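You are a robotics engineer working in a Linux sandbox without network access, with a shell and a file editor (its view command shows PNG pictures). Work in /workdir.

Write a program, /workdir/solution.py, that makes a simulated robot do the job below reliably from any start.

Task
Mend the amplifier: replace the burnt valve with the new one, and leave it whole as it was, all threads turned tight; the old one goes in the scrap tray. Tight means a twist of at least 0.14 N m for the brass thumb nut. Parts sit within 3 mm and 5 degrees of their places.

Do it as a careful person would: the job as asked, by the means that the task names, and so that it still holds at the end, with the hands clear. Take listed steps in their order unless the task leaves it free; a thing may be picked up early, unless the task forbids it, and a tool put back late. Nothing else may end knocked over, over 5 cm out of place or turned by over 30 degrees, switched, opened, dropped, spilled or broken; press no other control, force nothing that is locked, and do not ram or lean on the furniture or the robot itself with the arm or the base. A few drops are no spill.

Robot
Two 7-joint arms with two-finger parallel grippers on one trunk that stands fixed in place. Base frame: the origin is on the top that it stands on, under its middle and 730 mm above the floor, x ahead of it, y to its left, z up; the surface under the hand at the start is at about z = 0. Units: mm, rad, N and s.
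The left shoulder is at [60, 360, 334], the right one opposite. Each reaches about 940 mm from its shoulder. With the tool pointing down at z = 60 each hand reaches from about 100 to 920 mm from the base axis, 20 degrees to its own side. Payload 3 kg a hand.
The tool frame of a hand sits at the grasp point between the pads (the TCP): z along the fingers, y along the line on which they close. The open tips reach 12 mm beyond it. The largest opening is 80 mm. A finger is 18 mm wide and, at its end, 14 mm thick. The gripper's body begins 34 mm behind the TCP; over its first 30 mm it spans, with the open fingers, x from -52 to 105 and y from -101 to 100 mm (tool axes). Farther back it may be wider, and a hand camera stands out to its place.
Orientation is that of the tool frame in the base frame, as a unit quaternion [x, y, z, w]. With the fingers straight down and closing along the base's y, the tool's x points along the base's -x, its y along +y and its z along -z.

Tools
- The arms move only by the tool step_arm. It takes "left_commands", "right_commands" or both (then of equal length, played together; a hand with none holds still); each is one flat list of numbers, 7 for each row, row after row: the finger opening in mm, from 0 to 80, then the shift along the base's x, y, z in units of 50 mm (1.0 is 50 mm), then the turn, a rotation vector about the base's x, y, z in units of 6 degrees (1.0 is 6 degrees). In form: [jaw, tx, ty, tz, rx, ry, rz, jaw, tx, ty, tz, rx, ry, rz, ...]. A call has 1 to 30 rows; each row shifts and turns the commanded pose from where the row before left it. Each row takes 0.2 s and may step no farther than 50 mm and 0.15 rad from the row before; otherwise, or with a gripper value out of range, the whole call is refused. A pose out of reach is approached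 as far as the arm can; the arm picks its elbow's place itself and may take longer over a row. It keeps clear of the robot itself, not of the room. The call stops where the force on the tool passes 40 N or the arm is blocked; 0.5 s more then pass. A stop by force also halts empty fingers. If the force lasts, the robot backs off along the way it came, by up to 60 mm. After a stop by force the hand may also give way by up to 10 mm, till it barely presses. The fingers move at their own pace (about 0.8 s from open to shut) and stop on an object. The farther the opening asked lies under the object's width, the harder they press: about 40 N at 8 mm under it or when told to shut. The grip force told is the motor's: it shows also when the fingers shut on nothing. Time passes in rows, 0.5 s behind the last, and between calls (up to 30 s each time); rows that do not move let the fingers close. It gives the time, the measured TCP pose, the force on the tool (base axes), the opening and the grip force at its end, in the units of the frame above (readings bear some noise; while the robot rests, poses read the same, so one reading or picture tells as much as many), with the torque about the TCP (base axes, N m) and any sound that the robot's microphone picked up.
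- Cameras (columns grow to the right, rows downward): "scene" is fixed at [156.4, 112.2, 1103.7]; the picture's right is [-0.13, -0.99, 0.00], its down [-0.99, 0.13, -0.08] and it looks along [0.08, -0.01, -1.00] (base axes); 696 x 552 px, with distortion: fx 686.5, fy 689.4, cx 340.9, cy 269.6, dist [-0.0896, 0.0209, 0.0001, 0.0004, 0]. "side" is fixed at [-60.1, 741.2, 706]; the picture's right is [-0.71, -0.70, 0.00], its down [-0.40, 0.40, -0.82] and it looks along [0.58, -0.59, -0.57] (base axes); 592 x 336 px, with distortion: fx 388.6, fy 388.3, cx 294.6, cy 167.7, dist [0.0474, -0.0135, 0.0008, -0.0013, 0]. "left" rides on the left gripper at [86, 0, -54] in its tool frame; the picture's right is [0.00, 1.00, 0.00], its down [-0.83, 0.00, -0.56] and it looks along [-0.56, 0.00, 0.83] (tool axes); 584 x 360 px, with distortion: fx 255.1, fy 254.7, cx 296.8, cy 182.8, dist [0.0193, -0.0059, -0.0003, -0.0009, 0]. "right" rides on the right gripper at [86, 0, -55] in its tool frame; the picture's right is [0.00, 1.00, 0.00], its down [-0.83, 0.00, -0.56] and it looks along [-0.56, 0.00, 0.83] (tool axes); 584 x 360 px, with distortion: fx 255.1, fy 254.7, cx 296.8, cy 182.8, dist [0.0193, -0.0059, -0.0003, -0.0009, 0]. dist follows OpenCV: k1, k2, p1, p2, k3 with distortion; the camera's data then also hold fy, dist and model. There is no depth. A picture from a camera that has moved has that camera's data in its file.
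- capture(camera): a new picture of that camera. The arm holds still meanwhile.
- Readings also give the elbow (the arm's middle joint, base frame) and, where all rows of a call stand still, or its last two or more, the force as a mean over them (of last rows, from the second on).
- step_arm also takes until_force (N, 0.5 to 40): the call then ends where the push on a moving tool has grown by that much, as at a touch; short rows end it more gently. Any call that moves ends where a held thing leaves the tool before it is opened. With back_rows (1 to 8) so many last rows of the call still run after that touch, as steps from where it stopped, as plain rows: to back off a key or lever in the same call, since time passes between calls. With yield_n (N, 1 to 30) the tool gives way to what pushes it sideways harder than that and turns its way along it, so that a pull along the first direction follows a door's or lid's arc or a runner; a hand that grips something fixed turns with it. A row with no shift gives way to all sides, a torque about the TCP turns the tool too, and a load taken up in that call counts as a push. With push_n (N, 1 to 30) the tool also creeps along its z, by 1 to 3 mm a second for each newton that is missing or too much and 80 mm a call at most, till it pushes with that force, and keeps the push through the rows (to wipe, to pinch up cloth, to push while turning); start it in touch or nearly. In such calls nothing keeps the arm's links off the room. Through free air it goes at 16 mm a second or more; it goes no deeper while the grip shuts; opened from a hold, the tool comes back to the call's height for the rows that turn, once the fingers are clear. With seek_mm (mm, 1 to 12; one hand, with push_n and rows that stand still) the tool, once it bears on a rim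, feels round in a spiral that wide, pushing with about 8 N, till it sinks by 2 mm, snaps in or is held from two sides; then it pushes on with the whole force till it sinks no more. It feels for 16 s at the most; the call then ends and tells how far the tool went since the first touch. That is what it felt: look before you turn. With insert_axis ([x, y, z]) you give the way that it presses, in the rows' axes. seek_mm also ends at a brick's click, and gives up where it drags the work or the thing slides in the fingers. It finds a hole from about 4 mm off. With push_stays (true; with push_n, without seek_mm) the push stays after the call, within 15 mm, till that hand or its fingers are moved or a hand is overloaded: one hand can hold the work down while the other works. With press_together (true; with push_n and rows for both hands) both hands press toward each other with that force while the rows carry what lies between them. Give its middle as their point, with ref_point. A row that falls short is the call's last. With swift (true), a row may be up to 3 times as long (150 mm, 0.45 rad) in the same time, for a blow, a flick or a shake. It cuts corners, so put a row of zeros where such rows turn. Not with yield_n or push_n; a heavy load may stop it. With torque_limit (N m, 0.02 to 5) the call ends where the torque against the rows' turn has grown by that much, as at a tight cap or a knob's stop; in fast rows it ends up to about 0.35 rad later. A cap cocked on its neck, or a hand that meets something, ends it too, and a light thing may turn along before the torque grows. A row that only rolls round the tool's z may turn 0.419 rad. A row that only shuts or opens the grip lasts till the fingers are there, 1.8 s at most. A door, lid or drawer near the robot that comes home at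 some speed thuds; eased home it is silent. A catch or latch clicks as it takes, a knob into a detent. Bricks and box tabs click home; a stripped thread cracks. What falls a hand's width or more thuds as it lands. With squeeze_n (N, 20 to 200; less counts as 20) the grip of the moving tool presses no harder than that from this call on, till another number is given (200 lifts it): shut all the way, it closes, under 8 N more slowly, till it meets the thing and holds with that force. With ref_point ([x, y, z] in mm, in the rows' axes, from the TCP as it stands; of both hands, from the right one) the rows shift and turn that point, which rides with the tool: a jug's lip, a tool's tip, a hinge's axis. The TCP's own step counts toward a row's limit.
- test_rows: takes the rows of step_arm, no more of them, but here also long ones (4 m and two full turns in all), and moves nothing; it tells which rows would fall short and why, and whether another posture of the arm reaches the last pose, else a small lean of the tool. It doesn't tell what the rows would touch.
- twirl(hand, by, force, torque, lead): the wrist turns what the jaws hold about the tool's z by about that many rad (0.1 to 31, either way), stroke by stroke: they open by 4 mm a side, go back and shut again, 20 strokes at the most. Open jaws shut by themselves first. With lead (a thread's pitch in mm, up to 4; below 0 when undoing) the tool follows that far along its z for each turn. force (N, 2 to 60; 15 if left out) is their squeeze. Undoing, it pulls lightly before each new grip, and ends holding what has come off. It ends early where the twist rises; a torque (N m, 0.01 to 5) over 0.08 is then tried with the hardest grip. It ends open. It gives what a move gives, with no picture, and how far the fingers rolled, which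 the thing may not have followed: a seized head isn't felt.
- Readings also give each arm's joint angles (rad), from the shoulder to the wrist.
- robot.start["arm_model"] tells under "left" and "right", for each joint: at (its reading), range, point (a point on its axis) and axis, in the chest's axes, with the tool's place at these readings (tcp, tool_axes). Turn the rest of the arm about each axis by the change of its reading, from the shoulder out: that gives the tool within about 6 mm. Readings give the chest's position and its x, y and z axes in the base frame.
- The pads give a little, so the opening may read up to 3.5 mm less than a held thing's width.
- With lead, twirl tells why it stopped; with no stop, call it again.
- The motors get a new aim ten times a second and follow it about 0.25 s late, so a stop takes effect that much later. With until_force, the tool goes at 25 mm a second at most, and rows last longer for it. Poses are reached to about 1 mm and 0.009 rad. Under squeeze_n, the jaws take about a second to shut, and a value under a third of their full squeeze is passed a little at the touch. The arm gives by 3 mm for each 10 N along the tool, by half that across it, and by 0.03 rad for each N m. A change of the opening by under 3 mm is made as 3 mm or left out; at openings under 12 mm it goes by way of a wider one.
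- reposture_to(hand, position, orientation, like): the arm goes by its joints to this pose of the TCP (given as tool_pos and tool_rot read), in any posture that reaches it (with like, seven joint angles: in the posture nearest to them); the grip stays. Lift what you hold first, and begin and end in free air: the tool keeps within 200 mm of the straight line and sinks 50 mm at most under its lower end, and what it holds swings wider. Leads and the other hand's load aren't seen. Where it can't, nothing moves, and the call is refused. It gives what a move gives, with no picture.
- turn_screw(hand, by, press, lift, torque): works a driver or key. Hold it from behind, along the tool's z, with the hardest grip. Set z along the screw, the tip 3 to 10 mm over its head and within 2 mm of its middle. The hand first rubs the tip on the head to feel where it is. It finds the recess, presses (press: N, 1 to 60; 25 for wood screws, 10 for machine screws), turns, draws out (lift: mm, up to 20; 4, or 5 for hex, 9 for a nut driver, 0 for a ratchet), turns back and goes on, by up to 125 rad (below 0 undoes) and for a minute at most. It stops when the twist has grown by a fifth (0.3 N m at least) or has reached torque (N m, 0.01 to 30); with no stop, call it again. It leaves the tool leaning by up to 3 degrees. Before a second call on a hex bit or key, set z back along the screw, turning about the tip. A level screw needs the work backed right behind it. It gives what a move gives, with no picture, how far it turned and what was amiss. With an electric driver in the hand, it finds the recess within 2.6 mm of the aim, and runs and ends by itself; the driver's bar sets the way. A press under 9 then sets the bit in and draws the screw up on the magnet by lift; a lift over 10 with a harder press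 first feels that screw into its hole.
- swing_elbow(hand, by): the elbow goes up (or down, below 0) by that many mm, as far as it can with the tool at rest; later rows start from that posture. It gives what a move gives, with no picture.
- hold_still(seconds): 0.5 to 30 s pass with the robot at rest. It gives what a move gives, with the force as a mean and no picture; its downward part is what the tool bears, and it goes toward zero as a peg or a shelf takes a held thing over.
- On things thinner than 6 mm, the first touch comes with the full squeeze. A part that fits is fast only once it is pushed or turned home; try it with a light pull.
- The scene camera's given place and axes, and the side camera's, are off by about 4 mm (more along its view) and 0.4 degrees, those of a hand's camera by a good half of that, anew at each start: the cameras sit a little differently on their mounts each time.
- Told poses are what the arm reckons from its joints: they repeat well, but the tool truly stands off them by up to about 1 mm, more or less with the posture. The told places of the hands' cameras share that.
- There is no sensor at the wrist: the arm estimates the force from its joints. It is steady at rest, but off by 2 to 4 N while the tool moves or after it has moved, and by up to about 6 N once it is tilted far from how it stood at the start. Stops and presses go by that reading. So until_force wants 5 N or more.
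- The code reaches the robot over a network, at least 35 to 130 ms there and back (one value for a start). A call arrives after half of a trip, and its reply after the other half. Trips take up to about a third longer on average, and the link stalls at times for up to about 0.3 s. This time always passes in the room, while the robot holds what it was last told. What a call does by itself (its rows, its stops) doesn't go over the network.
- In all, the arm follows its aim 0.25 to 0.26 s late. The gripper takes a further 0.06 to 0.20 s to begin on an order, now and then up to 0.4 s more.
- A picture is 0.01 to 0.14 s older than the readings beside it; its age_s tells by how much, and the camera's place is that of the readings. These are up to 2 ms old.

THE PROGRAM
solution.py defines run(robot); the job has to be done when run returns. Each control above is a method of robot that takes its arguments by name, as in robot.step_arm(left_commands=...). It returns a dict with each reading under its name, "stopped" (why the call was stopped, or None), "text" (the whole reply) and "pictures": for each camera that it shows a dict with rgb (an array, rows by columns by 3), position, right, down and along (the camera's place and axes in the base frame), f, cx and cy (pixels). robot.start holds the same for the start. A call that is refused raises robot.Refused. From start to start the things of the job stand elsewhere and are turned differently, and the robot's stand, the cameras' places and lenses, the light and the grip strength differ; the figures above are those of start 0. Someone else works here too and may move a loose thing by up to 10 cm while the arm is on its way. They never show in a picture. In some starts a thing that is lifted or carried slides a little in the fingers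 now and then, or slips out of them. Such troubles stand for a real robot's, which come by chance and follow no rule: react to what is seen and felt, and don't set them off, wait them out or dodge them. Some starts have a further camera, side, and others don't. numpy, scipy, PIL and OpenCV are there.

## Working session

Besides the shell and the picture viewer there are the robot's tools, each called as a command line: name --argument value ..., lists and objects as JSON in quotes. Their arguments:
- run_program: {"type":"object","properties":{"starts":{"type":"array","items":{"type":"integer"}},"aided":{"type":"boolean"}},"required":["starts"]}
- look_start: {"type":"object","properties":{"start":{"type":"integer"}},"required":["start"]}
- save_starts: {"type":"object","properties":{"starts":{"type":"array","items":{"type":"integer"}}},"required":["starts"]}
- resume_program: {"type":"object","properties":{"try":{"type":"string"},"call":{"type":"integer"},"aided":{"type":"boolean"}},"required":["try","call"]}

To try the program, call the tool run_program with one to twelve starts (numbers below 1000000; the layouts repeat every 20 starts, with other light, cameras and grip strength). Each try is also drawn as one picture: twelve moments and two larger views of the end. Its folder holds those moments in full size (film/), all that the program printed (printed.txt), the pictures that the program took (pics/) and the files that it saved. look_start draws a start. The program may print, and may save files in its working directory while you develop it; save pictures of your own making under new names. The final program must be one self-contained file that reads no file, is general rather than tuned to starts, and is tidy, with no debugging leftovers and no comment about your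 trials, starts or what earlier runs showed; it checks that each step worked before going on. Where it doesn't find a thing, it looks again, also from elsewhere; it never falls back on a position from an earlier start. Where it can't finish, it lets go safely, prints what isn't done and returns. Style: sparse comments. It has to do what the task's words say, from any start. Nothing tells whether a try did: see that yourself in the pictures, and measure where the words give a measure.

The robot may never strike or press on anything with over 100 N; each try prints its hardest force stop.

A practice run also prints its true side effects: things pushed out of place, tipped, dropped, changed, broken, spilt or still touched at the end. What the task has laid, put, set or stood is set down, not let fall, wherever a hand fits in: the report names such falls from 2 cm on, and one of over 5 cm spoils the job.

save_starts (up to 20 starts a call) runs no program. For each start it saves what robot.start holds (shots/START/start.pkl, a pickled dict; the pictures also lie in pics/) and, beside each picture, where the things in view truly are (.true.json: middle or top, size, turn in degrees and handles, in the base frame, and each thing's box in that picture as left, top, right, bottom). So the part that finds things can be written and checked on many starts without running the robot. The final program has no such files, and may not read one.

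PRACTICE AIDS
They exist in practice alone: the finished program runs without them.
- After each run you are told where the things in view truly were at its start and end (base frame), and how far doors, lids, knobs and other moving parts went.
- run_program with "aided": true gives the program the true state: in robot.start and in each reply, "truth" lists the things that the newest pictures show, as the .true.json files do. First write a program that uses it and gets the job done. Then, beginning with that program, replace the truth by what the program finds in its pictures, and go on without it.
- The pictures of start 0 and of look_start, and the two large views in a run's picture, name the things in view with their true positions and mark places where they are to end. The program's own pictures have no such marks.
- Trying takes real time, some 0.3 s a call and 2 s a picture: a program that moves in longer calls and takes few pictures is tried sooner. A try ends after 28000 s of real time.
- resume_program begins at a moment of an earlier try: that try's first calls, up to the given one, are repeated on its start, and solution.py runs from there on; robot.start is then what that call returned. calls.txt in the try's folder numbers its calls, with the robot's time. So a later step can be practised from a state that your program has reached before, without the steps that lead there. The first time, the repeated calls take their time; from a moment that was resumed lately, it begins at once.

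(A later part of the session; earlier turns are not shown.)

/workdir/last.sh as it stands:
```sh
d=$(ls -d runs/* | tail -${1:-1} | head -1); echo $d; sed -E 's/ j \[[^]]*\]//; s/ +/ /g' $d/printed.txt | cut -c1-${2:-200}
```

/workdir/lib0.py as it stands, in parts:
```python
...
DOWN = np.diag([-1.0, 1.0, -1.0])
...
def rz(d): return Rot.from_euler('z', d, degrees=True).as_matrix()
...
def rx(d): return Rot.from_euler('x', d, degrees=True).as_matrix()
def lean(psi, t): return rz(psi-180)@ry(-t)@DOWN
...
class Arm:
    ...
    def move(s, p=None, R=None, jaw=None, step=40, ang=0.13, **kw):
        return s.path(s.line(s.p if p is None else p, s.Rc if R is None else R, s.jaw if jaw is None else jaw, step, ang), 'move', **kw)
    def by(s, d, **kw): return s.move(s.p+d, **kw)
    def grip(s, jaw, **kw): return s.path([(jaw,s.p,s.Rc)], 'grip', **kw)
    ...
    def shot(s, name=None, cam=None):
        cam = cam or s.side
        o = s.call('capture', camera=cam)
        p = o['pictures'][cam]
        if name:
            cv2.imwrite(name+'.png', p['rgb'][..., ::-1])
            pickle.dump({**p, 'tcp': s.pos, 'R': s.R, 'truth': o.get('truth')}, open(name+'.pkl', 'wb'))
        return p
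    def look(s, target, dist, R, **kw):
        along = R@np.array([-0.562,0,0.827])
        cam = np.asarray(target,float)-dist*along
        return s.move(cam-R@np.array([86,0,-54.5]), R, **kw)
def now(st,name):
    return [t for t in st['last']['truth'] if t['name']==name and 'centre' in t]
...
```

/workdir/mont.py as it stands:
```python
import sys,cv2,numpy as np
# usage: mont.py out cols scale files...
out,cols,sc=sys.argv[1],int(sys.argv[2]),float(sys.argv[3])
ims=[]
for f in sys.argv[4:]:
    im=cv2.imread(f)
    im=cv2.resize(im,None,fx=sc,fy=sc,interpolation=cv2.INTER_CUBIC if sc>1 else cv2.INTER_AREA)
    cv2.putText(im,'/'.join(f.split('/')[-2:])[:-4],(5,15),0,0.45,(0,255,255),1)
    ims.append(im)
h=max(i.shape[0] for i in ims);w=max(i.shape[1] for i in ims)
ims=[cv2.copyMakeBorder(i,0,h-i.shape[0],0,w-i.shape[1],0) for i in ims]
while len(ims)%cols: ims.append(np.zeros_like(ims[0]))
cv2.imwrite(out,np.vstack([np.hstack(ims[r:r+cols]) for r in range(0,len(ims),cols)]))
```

View /workdir/v/a.png

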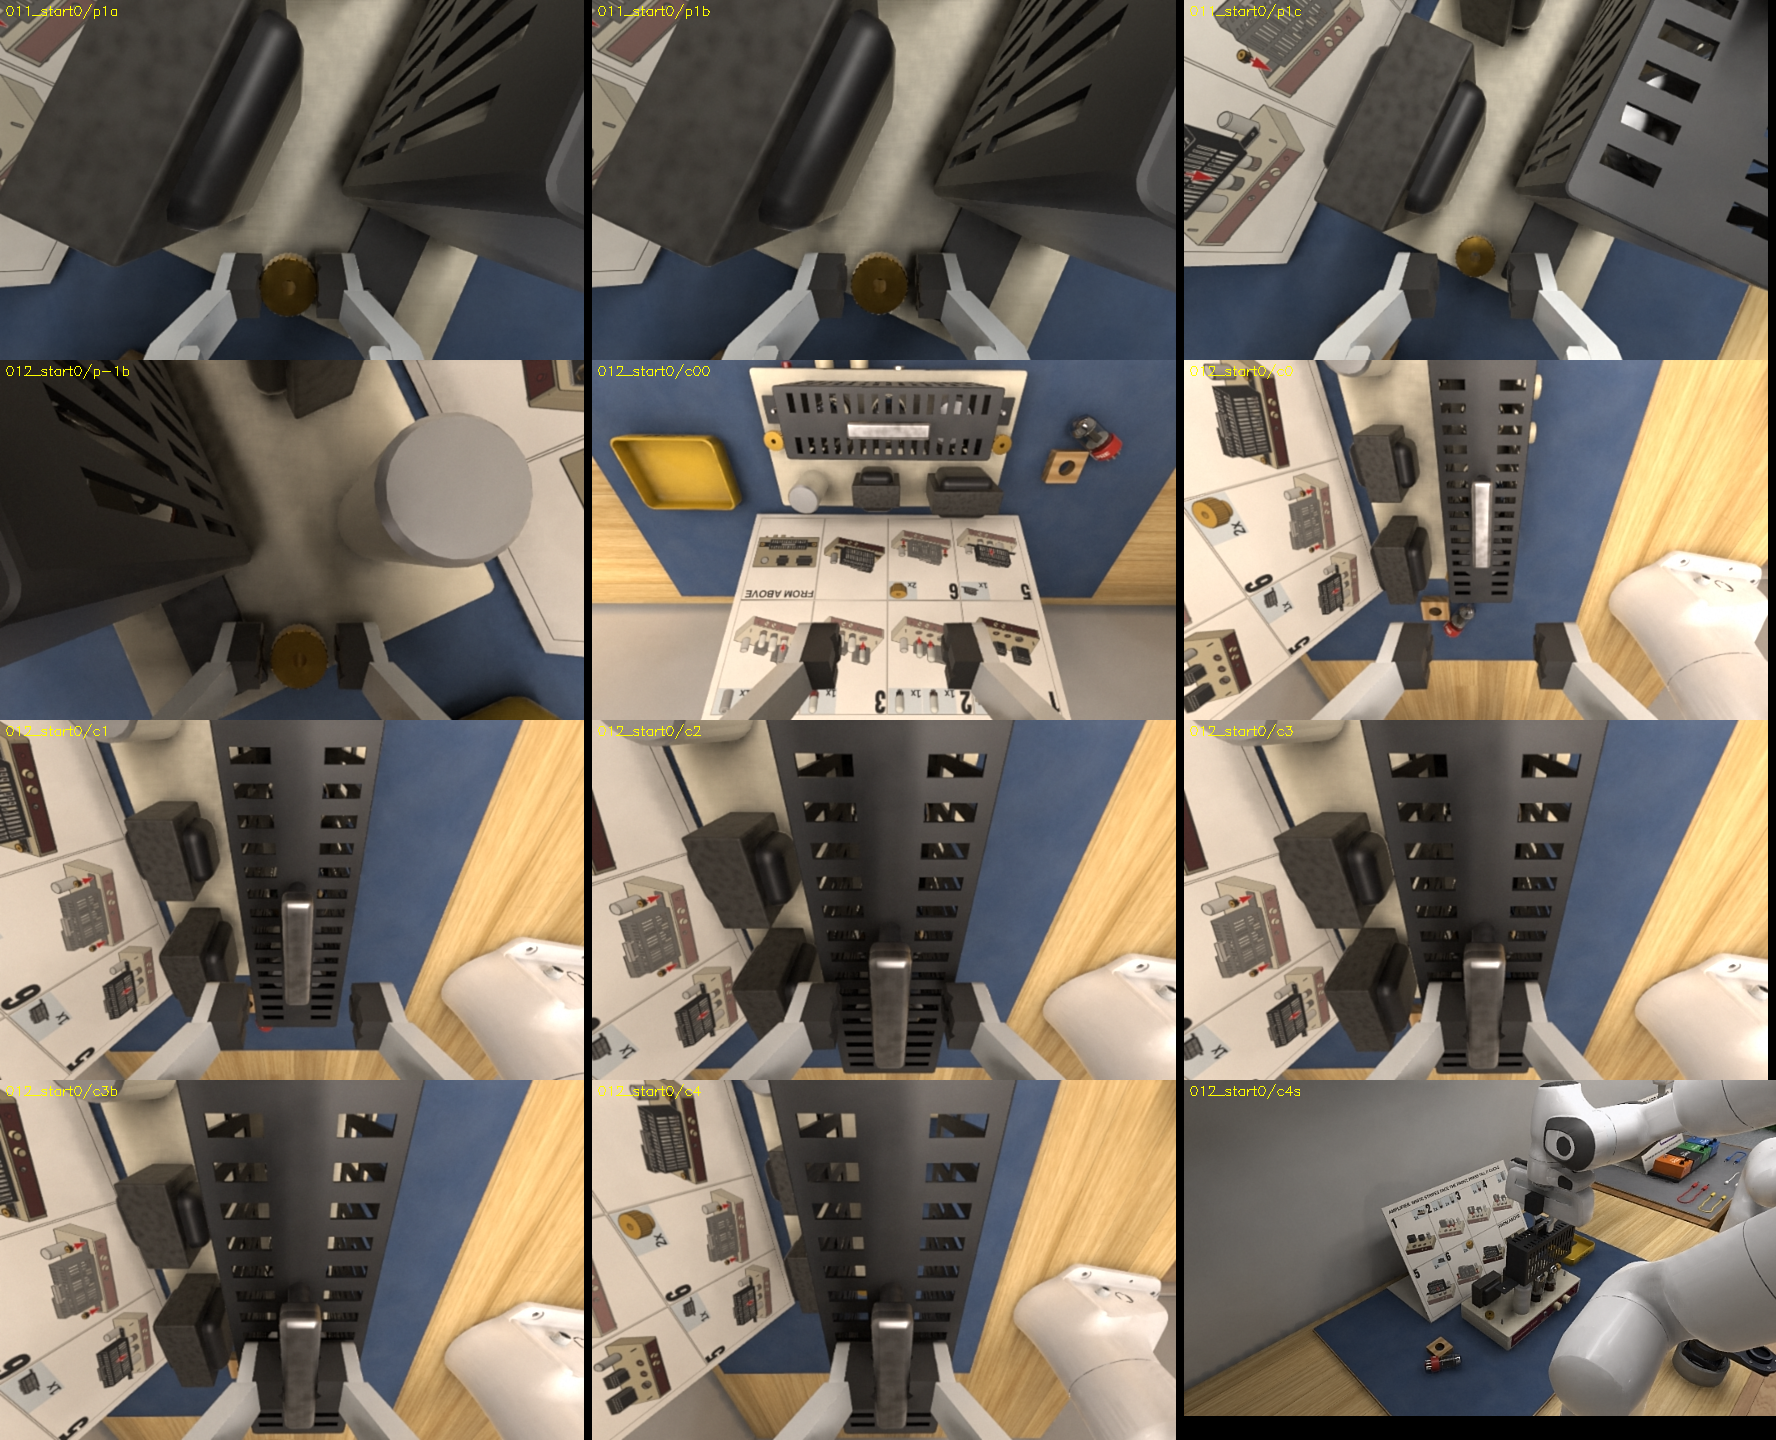

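```bash
cd /workdir; grep -n "177\.[0-9]" runs/012_start0/calls.txt; cat > body.py <<'E'
def run(robot):
    st = {'last': dict(robot.start)}
    L, Rr = Arm(robot,'left',st), Arm(robot,'right',st)
    y0=125
    def tell(*names): print('T',[(t['name'][:9],t['centre'],t['yaw'],t['tilt']) for n in names for t in now(st,n)])
    R=rz(-90)@DOWN
    L.move([352.5,y0,260],R,jaw=40); L.shot('c0'); L.move([352.5,y0,200]); L.move([352.5,y0,171],step=10); L.shot('c2')
    L.grip(0,squeeze_n=200); L.by(Z*20,step=5); L.by(Z*75,step=15); L.shot('c4')
    L.move([250,y0-40,266],step=25); L.move([245,y0-290,266],step=25); L.move([245,y0-290,130],step=25); L.move([245,y0-290,116],until_force=6,step=5); L.grip(40); L.by(Z*60); L.shot('c5'); tell('valve cage')
    L.by(Z*100); L.move([400,y0,300],DOWN,jaw=80); L.shot('b0')
    L.look([352,y0+56,100],200,DOWN); L.shot('b1')
    L.move([352.5,y0+56,190],DOWN); L.shot('b2')
    L.move([352.5,y0+56,190],R,jaw=60); L.shot('b3')
    L.move([352.5,y0+56,150]); L.shot('b4')
    L.move([352.5,y0+56,122],step=10); L.shot('b5')
    L.grip(0,squeeze_n=30)
    for i in range(6): L.by(Z*3); 
    L.shot('b6'); tell('valve shield','amplifier chassis','burnt valve')
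E
cat lib0.py body.py > solution.py
```

```text
133:133 177.2 s step_arm
134:134 177.2 s capture
```

resume_program --try "012_start0" --call 134 --aided true

```text
start 0: the program ran to its end; ended at 215 s after 37 calls; force stops 0; side effects: valve shield is still touched; picture: runs/013_start0/film.png
truly, at the start (base frame, mm): valve cage middle [352.0, 125.0, 117.0], turned -90.0 degrees; new valve middle [389.0, 397.0, 25.0], turned -123.0 degrees; output valve middle [352.0, 125.0, 93.0], turned -90.0 degrees; rectifier valve middle [352.0, 69.0, 90.0], turned -90.0 degrees; valve shield middle [352.0, 181.0, 98.0], turned -90.0 degrees; brass thumb nut middle [352.0, 249.0, 70.0], turned -90.0 degrees; brass thumb nut middle [352.0, 1.0, 70.0], turned -90.0 degrees; scrap tray top [439.0, -165.0, 14.0], turned -90.0 degrees; leaflet middle [604.0, 125.0, 143.0], turned -90.0 degrees; scrap tray middle [439.0, -165.0, 24.0], turned -90.0 degrees; amplifier chassis middle [385.0, 125.0, 66.0], turned -90.0 degrees
truly, at the end (base frame, mm): valve cage middle [245.0, -165.0, 67.0], turned -90.0 degrees; new valve middle [389.0, 397.0, 25.0], turned -123.0 degrees; output valve middle [353.0, 125.0, 93.0], turned -90.0 degrees; rectifier valve middle [353.0, 69.0, 90.0], turned -90.0 degrees; valve shield middle [352.0, 181.0, 116.0], turned -90.0 degrees; brass thumb nut middle [386.0, 256.0, 67.0], turned -8.0 degrees; brass thumb nut middle [383.0, -6.0, 67.0], turned -67.0 degrees; burnt valve middle [353.0, 181.0, 87.0], turned -90.0 degrees; scrap tray top [439.0, -165.0, 14.0], turned -90.0 degrees; amplifier chassis middle [386.0, 125.0, 66.0], turned -90.0 degrees; blue job board middle [440.0, 125.0, 13.0], turned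 -90.0 degrees; leaflet middle [604.0, 125.0, 143.0], turned -90.0 degrees; scrap tray middle [439.0, -165.0, 24.0], turned -90.0 degrees
4.7  280. ] rerr 0.23 F [0.9, -1.0, -2.7] T [0.08, 0.16, 0.05] op 39.9 0.1 j [ 0.55  0.1   0.7   2.11 -0.08  0.96 -0.29] 
200.8 l move cmd [400. 125. 300.] at [400.  125.8 299.7] rerr 0.20 F [-0.3, -4.8, -0.7] T [0.46, -0.1, 0.1] op 79.8 0.1 j [ 0.18 -0.4   0.41  2.55  0.19  0.98  0.46] 
202.3 l move cmd [325.6 181.  210.9] at [325.5 181.4 210.9] rerr 0.38 F [0.5, -1.0, -1.4] T [0.15, 0.01, 0.1] op 79.8 0.0 j [ 0.27 -0.55  0.39  2.93  0.29  0.75  0.38] 
203.3 l move cmd [352.5 181.  190. ] at [351.7 181.8 189.5] rerr 0.16 F [-2.3, -2.7, -0.2] T [0.24, -0.22, 0.07] op 79.8 0.0 j [ 0.21 -0.4   0.39  2.88  0.25  0.65  0.37] 
206.6 l move cmd [352.5 181.  190. ] at [352.2 180.9 189.4] rerr 0.44 F [1.0, -1.5, -1.4] T [0.19, 0.21, 0.01] op 59.8 0.0 j [ 0.47 -0.37  0.09  2.88  0.05  0.63 -1.06] 
207.4 l move cmd [352.5 181.  150. ] at [352.5 181.8 150. ] rerr 0.14 F [1.4, -2.2, 0.1] T [0.21, 0.2, 0.07] op 59.8 0.2 j [ 0.46 -0.24  0.1   2.9   0.04  0.48 -1.06] 
208.7 l move cmd [352.5 181.  122. ] at [352.4 181.  121.8] rerr 0.20 F [-0.4, -0.6, -0.3] T [0.05, 0.01, 0.22] op 59.8 0.0 j [ 0.46 -0.13  0.1   2.91  0.03  0.37 -1.04] 
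210.3 l grip cmd [352.5 181.  122. ] at [352.2 181.1 121.9] rerr 0.20 F [0.2, -0.8, -0.5] T [0.08, 0.1, 0.21] op 39.5 27.3 j [ 0.46 -0.13  0.1   2.91  0.03  0.37 -1.04] ['heard: pop']
211.1 l move cmd [352.5 181.  125. ] at [352.4 181.3 124.7] rerr 0.20 F [0.4, -1.2, -1.9] T [0.1, 0.14, 0.06] op 39.5 27.6 j [ 0.46 -0.14  0.1   2.91  0.03  0.38 -1.05] 
211.8 l move cmd [352.5 181.  128. ] at [352.2 181.2 127.7] rerr 0.20 F [-0.1, -0.9, -3.2] T [0.05, 0.06, -0.01] op 39.5 27.4 j [ 0.46 -0.15  0.1   2.91  0.04  0.39 -1.05] 
212.6 l move cmd [352.5 181.  131. ] at [352.5 181.2 130.7] rerr 0.20 F [-0.6, -1.5, -3.6] T [0.19, -0.06, -0.05] op 39.5 27.6 j [ 0.46 -0.17  0.1   2.91  0.04  0.4  -1.05] 
213.3 l move cmd [352.5 181.  134. ] at [352.2 181.4 134.1] rerr 0.20 F [-0.2, -0.5, -1.6] T [0.13, 0.07, 0.04] op 39.5 27.1 j [ 0.46 -0.18  0.1   2.91  0.04  0.41 -1.05] 
214.1 l move cmd [352.5 181.  137. ] at [352.  181.1 136.4] rerr 0.20 F [0.6, -0.8, -2.1] T [0.21, 0.17, -0.02] op 39.5 27.3 j [ 0.46 -0.19  0.1   2.91  0.04  0.42 -1.05] 
214.9 l move cmd [352.5 181.  140. ] at [352.2 181.4 140.1] rerr 0.20 F [0.7, -3.1, -2.8] T [0.39, 0.15, 0.04] op 39.5 27.8 j [ 0.46 -0.2   0.1   2.91  0.04  0.44 -1.05] 
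T [('valve shi', [352.0, 181.0, 116.0], -90.0, 0), ('amplifier', [386.0, 125.0, 66.0], -90.0, 0), ('burnt val', [353.0, 181.0, 87.0], -90.0, 0)]
```

```bash
cd /workdir; ./last.sh 1 170 | head -12; python3 mont.py v/a.png 3 1 runs/013_start0/{c0,c4,c5,b0,b1,b2,b3,b4,b5,b6}.png; tail -3 runs/013_start0/calls.txt
```

```text
runs/013_start0
180.4 l move cmd [352.5 125. 260. ] at [353.3 124.8 259.6] rerr 0.47 F [1.8, -3.1, -1.0] T [0.4, 0.27, 0.09] op 40.1 0.1 
181.4 l move cmd [352.5 125. 200. ] at [353.4 125.3 200. ] rerr 0.37 F [0.1, -3.4, -0.4] T [0.34, 0.12, 0.11] op 40.1 0.0 
182.6 l move cmd [352.5 125. 171. ] at [353.6 125.3 170.5] rerr 0.37 F [1.1, -2.6, 1.2] T [0.32, 0.15, 0.13] op 40.1 0.1 
183.8 l grip cmd [352.5 125. 171. ] at [353.4 125.3 170.5] rerr 0.27 F [-0.4, -2.5, 3.7] T [0.61, 0.08, 0.22] op 11.8 39.6 
185.2 l move cmd [352.5 125. 191. ] at [353.3 124.8 190.3] rerr 0.37 F [0.6, -0.9, -6.1] T [0.23, 0.12, 0.03] op 11.8 40.0 
186.8 l move cmd [352.5 125. 266. ] at [352.9 125.5 265.8] rerr 0.37 F [1.1, -1.5, -5.8] T [0.22, 0.12, -0.01] op 11.8 40.4 
188.4 l move cmd [250. 85. 266.] at [250.5 85.2 265.2] rerr 0.27 F [2.3, -1.2, -4.4] T [0.25, 0.36, 0.14] op 11.8 39.6 
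191.2 l move cmd [ 245. -165. 266.] at [ 245.6 -165.1 265.4] rerr 0.37 F [0.2, -2.1, -4.6] T [0.21, 0.2, 0.06] op 11.8 39.9 
192.9 l move cmd [ 245. -165. 130.] at [ 245.5 -165.1 129. ] rerr 0.37 F [-0.4, -1.0, -4.5] T [0.16, -0.06, 0.04] op 11.8 40.2 
194.3 l move cmd [ 245. -165. 120.4] at [ 245.2 -164.6 120.4] rerr 0.37 F [-1.2, -2.1, -3.1] T [0.35, -0.1, 0.08] op 11.8 40.0 ["stopped in row 3 (left hand): the force o
195.5 l grip cmd [ 245. -165. 120.4] at [ 245.2 -164.6 120.4] rerr 0.24 F [-2.3, -1.6, 1.1] T [0.29, -0.23, 0.08] op 39.9 0.0 
169 214.1 s step_arm
170 214.9 s step_arm
171 214.9 s capture
```

View /workdir/v/a.png

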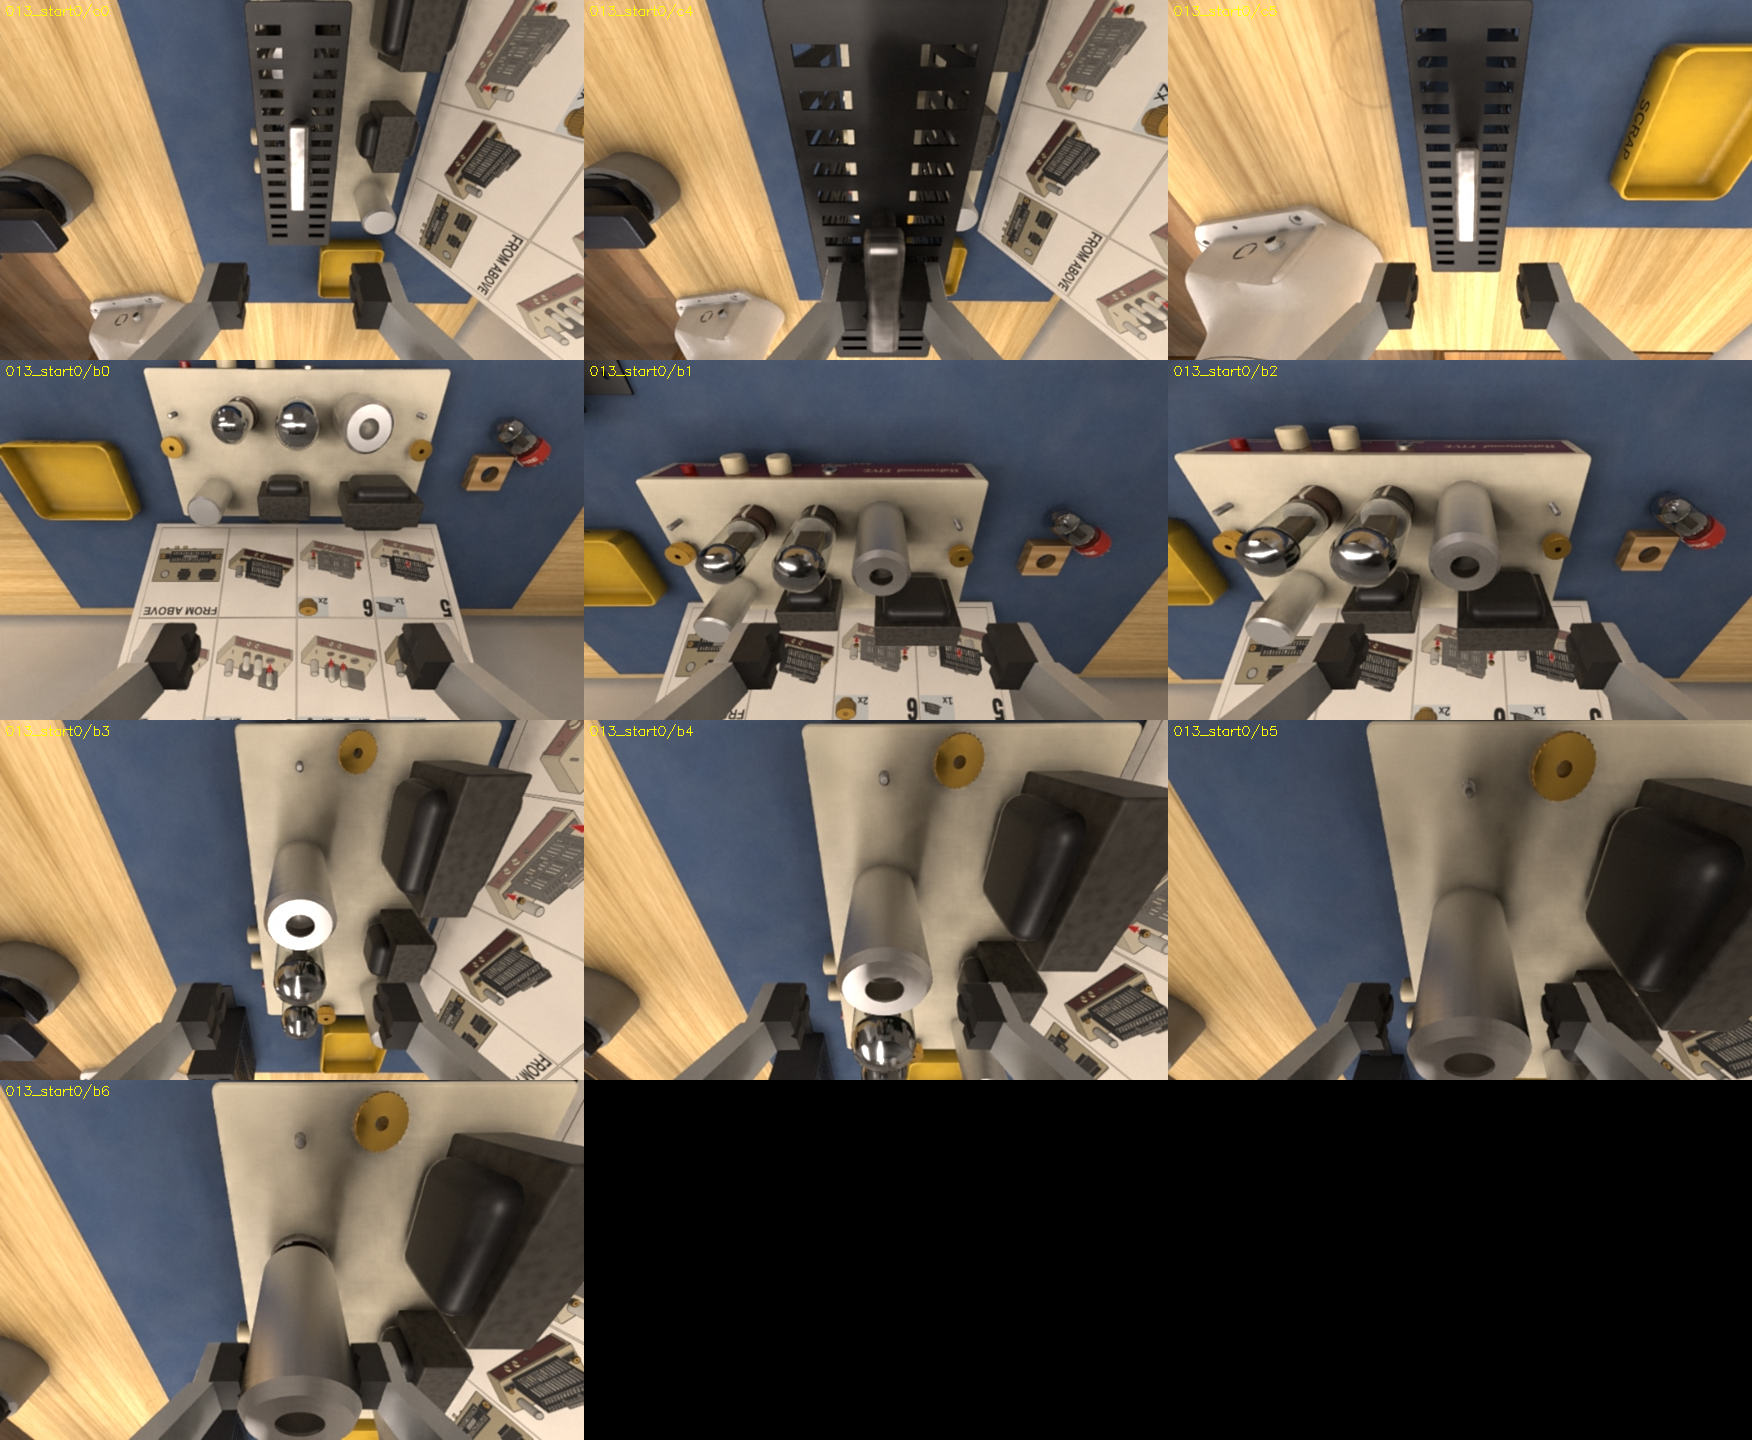

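```bash
cd /workdir; cat > body.py <<'E'
def run(robot):
    st = {'last': dict(robot.start)}
    L, Rr = Arm(robot,'left',st), Arm(robot,'right',st)
    y0=125
    def tell(*names): print('T',[(t['name'][:9],t['centre'],t['yaw'],t['tilt']) for n in names for t in now(st,n)])
    R=rz(-90)@DOWN
    QUIET[0]=True
    L.move([352.5,y0+56,215],R,step=15); L.shot('s0')
    L.move([250,y0-50,225]); L.move([245,y0-80,150]);  L.move([245,y0-80,82]); L.move([245,y0-80,66],until_force=6,step=5); L.shot('s1'); L.grip(60); L.by(Z*40); L.shot('s2'); L.by(Z*120); tell('valve shield')
    L.look([352,y0+56,70],200,DOWN,jaw=50); L.shot('b1')
    L.move([330,y0+56,150],DOWN); L.shot('b2')
    L.move([352.5,y0+56,190],DOWN); L.move([352.5,y0+56,190],R); L.shot('b3')
    L.move([352.5,y0+56,150]); L.shot('b4')
    QUIET[0]=False
    L.move([352.5,y0+56,112],step=10); L.shot('b5')
    L.grip(0,squeeze_n=30); L.shot('b6')
    for i in range(7): L.by(Z*2.5); 
    L.shot('b7'); tell('valve shield','amplifier chassis','burnt valve')
E
cat lib0.py body.py > solution.py
```

```text
(no output)
```

resume_program --try "013_start0" --call 171 --aided true

```text
start 0: the program ran to its end; ended at 243 s after 32 calls; force stops 0; side effects: burnt valve is still touched; picture: runs/014_start0/film.png
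truly, at the start (base frame, mm): valve cage middle [352.0, 125.0, 117.0], turned -90.0 degrees; new valve middle [389.0, 397.0, 25.0], turned -123.0 degrees; output valve middle [352.0, 125.0, 93.0], turned -90.0 degrees; rectifier valve middle [352.0, 69.0, 90.0], turned -90.0 degrees; valve shield middle [352.0, 181.0, 98.0], turned -90.0 degrees; brass thumb nut middle [352.0, 249.0, 70.0], turned -90.0 degrees; brass thumb nut middle [352.0, 1.0, 70.0], turned -90.0 degrees; scrap tray top [439.0, -165.0, 14.0], turned -90.0 degrees; leaflet middle [604.0, 125.0, 143.0], turned -90.0 degrees; scrap tray middle [439.0, -165.0, 24.0], turned -90.0 degrees; amplifier chassis middle [385.0, 125.0, 66.0], turned -90.0 degrees
truly, at the end (base frame, mm): valve cage middle [245.0, -165.0, 67.0], turned -90.0 degrees; new valve middle [389.0, 397.0, 25.0], turned -123.0 degrees; output valve middle [353.0, 125.0, 93.0], turned -90.0 degrees; rectifier valve middle [354.0, 70.0, 91.0], turned -90.0 degrees; valve shield middle [244.0, 45.0, 48.0], turned -90.0 degrees; brass thumb nut middle [386.0, 256.0, 67.0], turned -8.0 degrees; brass thumb nut middle [383.0, -6.0, 67.0], turned -67.0 degrees; burnt valve middle [352.0, 181.0, 104.0], turned -90.0 degrees; scrap tray top [439.0, -165.0, 14.0], turned -90.0 degrees; amplifier chassis middle [386.0, 125.0, 66.0], turned -90.0 degrees; blue job board middle [440.0, 125.0, 13.0], turned -90.0 degrees; leaflet middle [604.0, 125.0, 143.0], turned -90.0 degrees; scrap tray middle [439.0, -165.0, 24.0], turned -90.0 degrees
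222.0 l move cmd [245.   45.   71.9] at [243.9  44.6  71.9] rerr 0.41 F [-0.2, -1.0, 0.6] T [0.16, 0.02, 0.11] op 39.5 27.4 j [ 0.64  0.13  0.35  2.81 -0.23  0.21 -0.37] ["stopped in row 4 (left hand): the force on the tool changed by as much as was asked; the commanded pose now lies on the row's line, as far along as the tool got"]
T [('valve shi', [244.0, 45.0, 48.0], -90.0, 0)]
235.9 l move cmd [352.5 181.  112. ] at [352.3 181.6 112.2] rerr 0.11 F [-1.6, -2.0, 1.4] T [0.16, -0.14, 0.17] op 50.0 0.0 j [ 0.4  -0.09  0.16  2.91  0.05  0.33 -1.06] 
237.5 l grip cmd [352.5 181.  112. ] at [352.4 180.8 112.3] rerr 0.11 F [-0.9, -1.5, 0.0] T [0.1, -0.06, 0.11] op 26.9 27.7 j [ 0.4  -0.09  0.16  2.91  0.05  0.33 -1.06] 
238.4 l move cmd [352.5 181.  114.5] at [352.3 180.9 112.3] rerr 0.16 F [0.2, -2.1, -6.4] T [0.06, -0.13, 0.12] op 26.9 27.3 j [ 0.4  -0.09  0.16  2.91  0.05  0.33 -1.06] 
239.1 l move cmd [352.5 181.  117. ] at [352.3 180.5 113.8] rerr 0.23 F [0.6, -2.5, -10.3] T [0.06, -0.13, 0.05] op 26.9 27.0 j [ 0.4  -0.1   0.16  2.91  0.06  0.33 -1.06] 
239.9 l move cmd [352.5 181.  119.5] at [352.4 180.7 118.9] rerr 0.11 F [-0.2, -1.6, -5.6] T [0.22, 0.07, -0.05] op 26.9 26.8 j [ 0.41 -0.12  0.16  2.91  0.06  0.36 -1.06] 
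240.7 l move cmd [352.5 181.  122. ] at [352.4 180.6 122.7] rerr 0.11 F [-0.5, -0.6, -2.5] T [0.09, 0.1, -0.12] op 26.9 27.7 j [ 0.41 -0.13  0.16  2.91  0.07  0.37 -1.07] ['heard: pop']
241.4 l move cmd [352.5 181.  124.5] at [352.6 180.3 124.6] rerr 0.16 F [-0.1, -0.8, -2.2] T [0.0, 0.02, -0.11] op 26.9 26.9 j [ 0.41 -0.14  0.16  2.91  0.07  0.38 -1.07] 
242.2 l move cmd [352.5 181.  127. ] at [352.2 180.8 127.2] rerr 0.11 F [1.2, -1.7, -3.4] T [0.07, 0.17, -0.12] op 26.9 27.9 j [ 0.41 -0.15  0.16  2.91  0.07  0.39 -1.07] 
243.0 l move cmd [352.5 181.  129.5] at [352.3 180.9 129.4] rerr 0.16 F [2.0, -0.9, -3.3] T [-0.02, 0.26, -0.21] op 26.9 27.5 j [ 0.41 -0.16  0.16  2.91  0.07  0.39 -1.07] 
T [('valve shi', [244.0, 45.0, 48.0], -90.0, 0), ('amplifier', [386.0, 125.0, 66.0], -90.0, 0), ('burnt val', [352.0, 181.0, 104.0], -90.0, 0)]
```

```bash
cd /workdir; python3 mont.py v/a.png 3 1 runs/014_start0/{s0,s1,s2,b1,b2,b3,b4,b6,b7}.png; tail -3 runs/014_start0/calls.txt
```

```text
201 242.2 s step_arm
202 243.0 s step_arm
203 243.0 s capture
```

View /workdir/v/a.png

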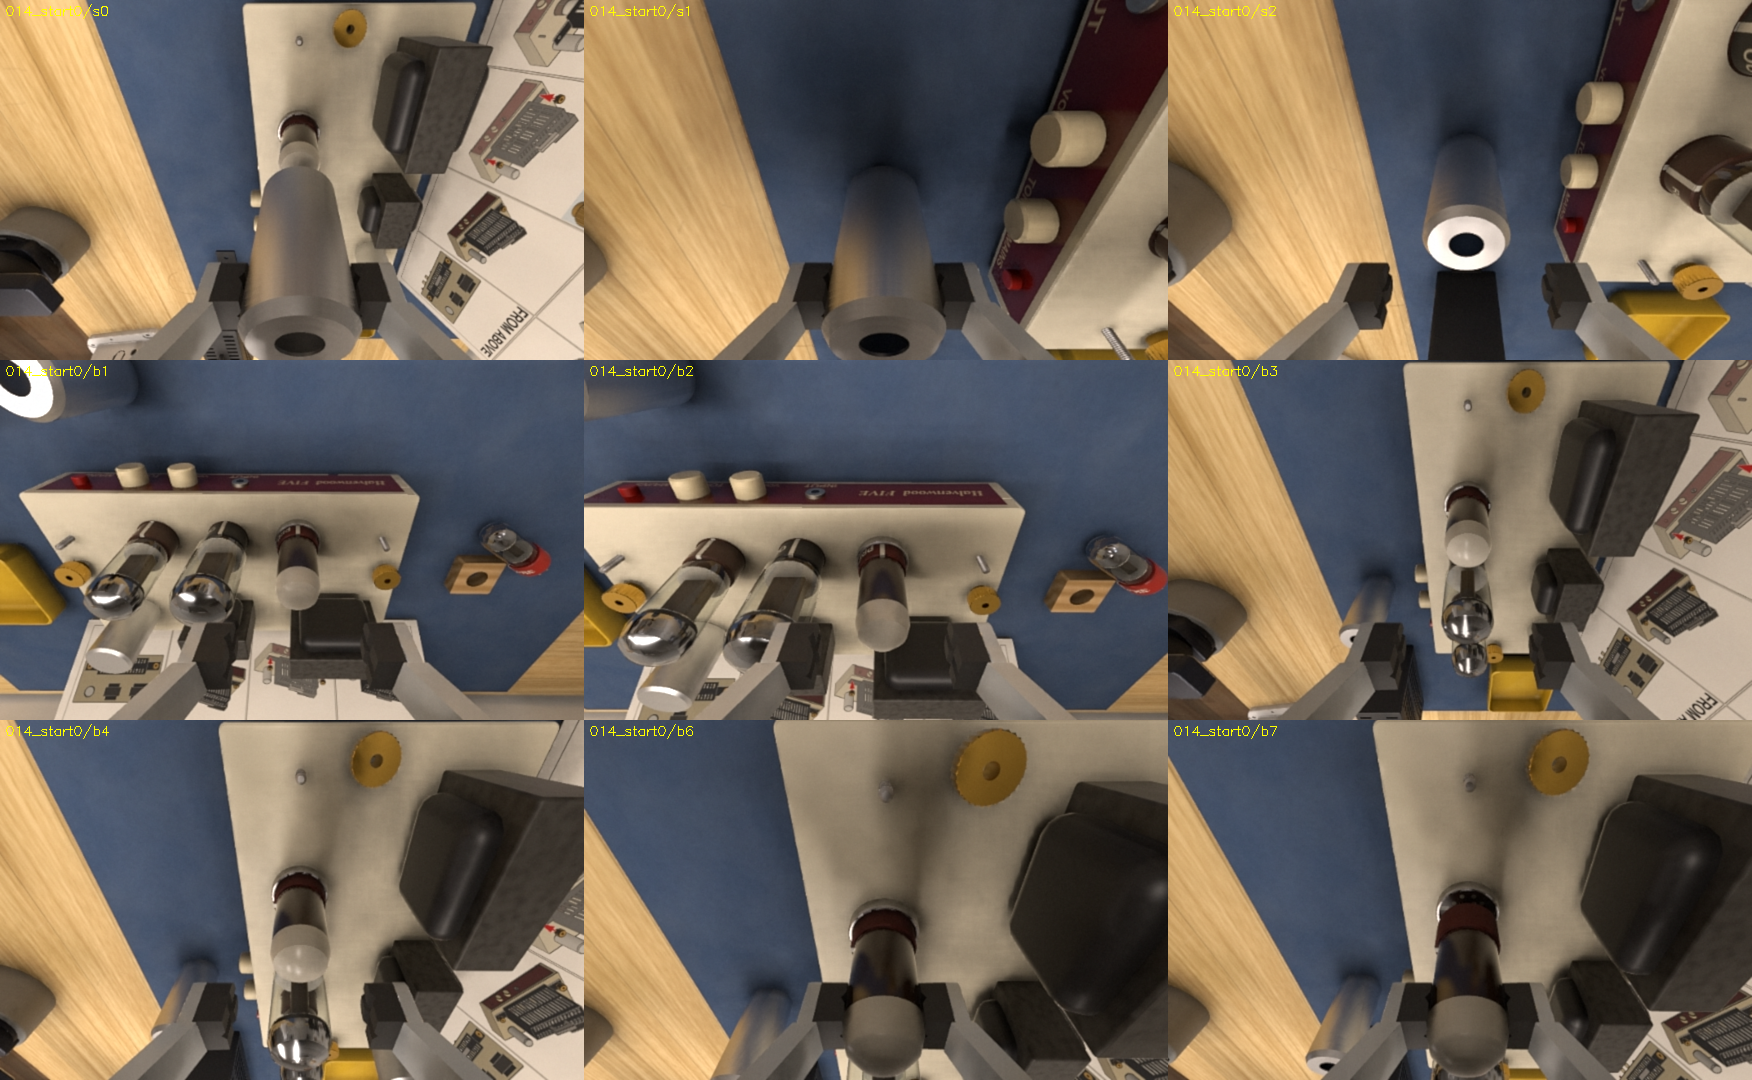

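```bash
cd /workdir; sed -n 145,156p runs/013_start0/calls.txt; cat > body.py <<'E'
def run(robot):
    st = {'last': dict(robot.start)}
    L, Rr = Arm(robot,'left',st), Arm(robot,'right',st)
    y0=125
    def tell(*names): print('T',[(t['name'][:9],t['centre'],t['yaw'],t['tilt']) for n in names for t in now(st,n)])
    QUIET[0]=True
    L.by(Z*120); L.move([400,y0+100,400],DOWN,jaw=80); L.move([340,y0+520,450],DOWN)
    o=robot.test_rows(right_commands=[80,0,10,-2,0,0,0, 80,0,10,0,0,0,0, 80,0,-10,0,0,0,15]); print({k:v for k,v in o.items() if k!='pictures'})
    o=robot.test_rows(right_commands=[80,0,10,-2,0,0,0]); print({k:v for k,v in o.items() if k!='pictures'})
    A=Rr; R=rz(90)@DOWN
    A.move([400,y0,300],DOWN); A.shot('a0')
    QUIET[0]=False
    A.move([352.5,y0+56,215],R,jaw=56); A.shot('s0')
    A.move([352.5,y0+56,150]); A.move([352.5,y0+56,122],step=10); A.grip(0,squeeze_n=30); A.by(Z*15,step=5); A.move([352.5,y0+56,215],step=20)
    A.move([400,y0-185,215],step=30); A.move([400,y0-185,82],step=30); A.move([400,y0-185,66],until_force=6,step=5); A.grip(56); A.by(Z*40); A.shot('s2'); A.by(Z*100); tell('valve shield')
    A.move([352.5,y0+56,215],jaw=44); A.move([352.5,y0+56,150]); A.shot('b4')
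    A.move([352.5,y0+56,114],step=10); A.grip(0,squeeze_n=30); A.shot('b6'); A.by(Z*20,step=3); A.by(Z*85,step=20); A.shot('b7')
    A.move([439,y0-290,220],step=30)
    Rt=rx(58)@R
    A.move([439,y0-305,120],Rt,step=30); A.shot('t0'); A.move([439,y0-305,65],step=15); A.move([439,y0-305,40],until_force=5,step=5); A.shot('t1'); A.shot('t1s','side'); tell('burnt valve'); A.grip(50); A.shot('t2'); A.by(Z*60); A.shot('t3'); tell('burnt valve','scrap tray')
    A.by(Z*100); A.move([400,y0,300],DOWN,jaw=80)
    QUIET[0]=True
    A.look([352,y0+56,60],150,lean(0,30)@rz(180)); A.shot('k0')
    A.look([352,y0+56,60],170,DOWN); A.shot('k1')
E
cat lib0.py body.py > solution.py
```

```text
145 191.2 s step_arm
146 192.9 s step_arm
147 194.3 s step_arm
148 195.5 s step_arm
149 196.4 s step_arm
150 196.5 s capture
151 197.7 s step_arm
152 200.8 s step_arm
153 200.9 s capture
154 202.3 s step_arm
155 202.4 s capture
156 203.3 s step_arm
```

```bash
cd /workdir; python3 - <<'E'
s=open('body.py').read()
s=s.replace("    A.move([439,y0-290,220],step=30)\n    Rt=rx(58)@R\n","    A.move([439,y0-290,220],DOWN,step=30)\n    Rt=lean(-70,58)@rz(180); A.move(R=lean(-70,0)@rz(180))\n").replace("[439,y0-305,","[444,y0-303,")
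open('body.py','w').write(s)
E
cat lib0.py body.py > solution.py
```

```text
(no output)
```

resume_program --try "013_start0" --call 150 --aided true

```text
start 0: the program ran to its end; ended at 258 s after 48 calls; force stops 0; side effects: output valve is still touched; picture: runs/015_start0/film.png
truly, at the start (base frame, mm): valve cage middle [352.0, 125.0, 117.0], turned -90.0 degrees; new valve middle [389.0, 397.0, 25.0], turned -123.0 degrees; output valve middle [352.0, 125.0, 93.0], turned -90.0 degrees; rectifier valve middle [352.0, 69.0, 90.0], turned -90.0 degrees; valve shield middle [352.0, 181.0, 98.0], turned -90.0 degrees; brass thumb nut middle [352.0, 249.0, 70.0], turned -90.0 degrees; brass thumb nut middle [352.0, 1.0, 70.0], turned -90.0 degrees; scrap tray top [439.0, -165.0, 14.0], turned -90.0 degrees; leaflet middle [604.0, 125.0, 143.0], turned -90.0 degrees; scrap tray middle [439.0, -165.0, 24.0], turned -90.0 degrees; amplifier chassis middle [385.0, 125.0, 66.0], turned -90.0 degrees
truly, at the end (base frame, mm): valve cage middle [245.0, -165.0, 67.0], turned -90.0 degrees; new valve middle [389.0, 397.0, 25.0], turned -123.0 degrees; output valve middle [333.0, 124.0, 96.0], turned -92.0 degrees; rectifier valve middle [339.0, 68.0, 90.0], turned -93.0 degrees; valve shield middle [399.0, -59.0, 48.0], turned -90.0 degrees; brass thumb nut middle [383.0, 252.0, 67.0], turned -11.0 degrees; brass thumb nut middle [364.0, -9.0, 67.0], turned -70.0 degrees; burnt valve middle [433.0, -167.0, 28.0], turned -156.0 degrees; scrap tray top [439.0, -165.0, 14.0], turned -90.0 degrees; amplifier chassis middle [375.0, 122.0, 66.0], turned -93.0 degrees; blue job board middle [440.0, 125.0, 13.0], turned -90.0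 degrees; leaflet middle [604.0, 125.0, 143.0], turned -90.0 degrees; scrap tray middle [439.0, -165.0, 24.0], turned -90.0 degrees
  114. ] at [351.2 180.6 113.9] rerr 0.23 F [1.3, -0.4, 1.4] T [0.09, -0.04, 0.05] op 44.3 0.2 j [ 0.68  0.54  0.41  1.97 -0.33  0.69 -0.28] 
233.1 r grip cmd [352.5 181.  114. ] at [351.6 180.5 114. ] rerr 0.23 F [1.4, -0.6, 1.3] T [0.14, -0.03, 0.03] op 26.9 28.4 j [ 0.68  0.54  0.41  1.97 -0.32  0.69 -0.28] 
235.2 r move cmd [352.5 181.  134. ] at [351.1 180.6 134.5] rerr 0.18 F [1.1, 0.1, 0.7] T [0.26, 0.08, 0.07] op 26.9 27.6 j [ 0.67  0.5   0.42  1.97 -0.3   0.73 -0.29] ['heard: pop']
236.8 r move cmd [352.5 181.  219. ] at [351.  179.7 219.1] rerr 0.18 F [-1.2, 0.5, 0.2] T [0.15, -0.21, -0.07] op 26.9 27.5 j [ 0.63  0.36  0.48  1.94 -0.21  0.89 -0.35] 
240.2 r move cmd [ 439. -165.  220.] at [ 438.4 -165.9  219.9] rerr 0.34 F [0.3, 1.0, 1.0] T [-0.1, 0.0, 0.08] op 26.9 27.6 j [ 0.28 -0.19  0.2   2.6   0.06  0.73  0.43] 
242.8 r move cmd [ 439. -165.  220.] at [ 438.8 -166.   220.8] rerr 0.54 F [1.3, 0.8, 1.1] T [-0.1, 0.06, 0.05] op 26.9 27.4 j [ 0.15 -0.2   0.33  2.61  0.1   0.73  1.61] 
245.1 r move cmd [ 444. -178.  120.] at [ 443.2 -178.4  120.8] rerr 0.23 F [1.0, 2.7, 0.5] T [0.01, -0.05, 0.43] op 26.9 27.0 j [0.05 0.27 0.06 2.45 1.11 1.14 0.44] 
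246.5 r move cmd [ 444. -178.   65.] at [ 443.5 -178.4   65.1] rerr 0.19 F [0.5, 1.2, 1.2] T [-0.08, 0.03, 0.29] op 26.9 28.0 j [0.05 0.44 0.07 2.4  1.16 1.09 0.34] 
247.8 r move cmd [ 444.  -178.    55.2] at [ 443.1 -178.2   55.2] rerr 0.19 F [0.6, 1.3, 1.1] T [-0.08, -0.21, 0.3] op 26.9 26.9 j [0.05 0.46 0.07 2.39 1.16 1.07 0.33] ["stopped in row 4 (right hand): the force on the tool changed by as much as was asked; the commanded pose now lies on the row's line, as far along as the tool got"]
T [('burnt val', [435.0, -157.0, 42.0], 111.0, 61)]
249.2 r grip cmd [ 444.  -178.    55.2] at [ 443.2 -178.3   55.3] rerr 0.19 F [0.6, 1.2, 1.3] T [-0.07, -0.22, 0.3] op 49.8 0.1 j [0.05 0.46 0.07 2.39 1.16 1.07 0.33] 
250.2 r move cmd [ 444.  -178.   115.2] at [ 443.3 -178.3  115.2] rerr 0.16 F [1.4, 1.9, 0.9] T [0.27, -0.06, 0.32] op 49.8 0.1 j [0.05 0.29 0.06 2.45 1.12 1.13 0.44] 
T [('burnt val', [433.0, -167.0, 28.0], -156.0, 93), ('scrap tra', [439.0, -165.0, 24.0], -90.0, 0)]
251.5 r move cmd [ 444.  -178.   215.2] at [ 442.8 -177.9  215.5] rerr 0.15 F [0.3, 1.5, 0.9] T [0.08, -0.19, 0.17] op 49.8 0.1 j [0.04 0.02 0.05 2.49 1.03 1.26 0.64] 
254.4 r move cmd [400. 125. 300.] at [398.3 124.3 300.8] rerr 0.40 F [0.7, 0.4, 1.2] T [0.12, -0.04, 0.15] op 79.8 0.1 j [ 0.51  0.18  0.47  1.95 -0.09  1.04  1.02]
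```

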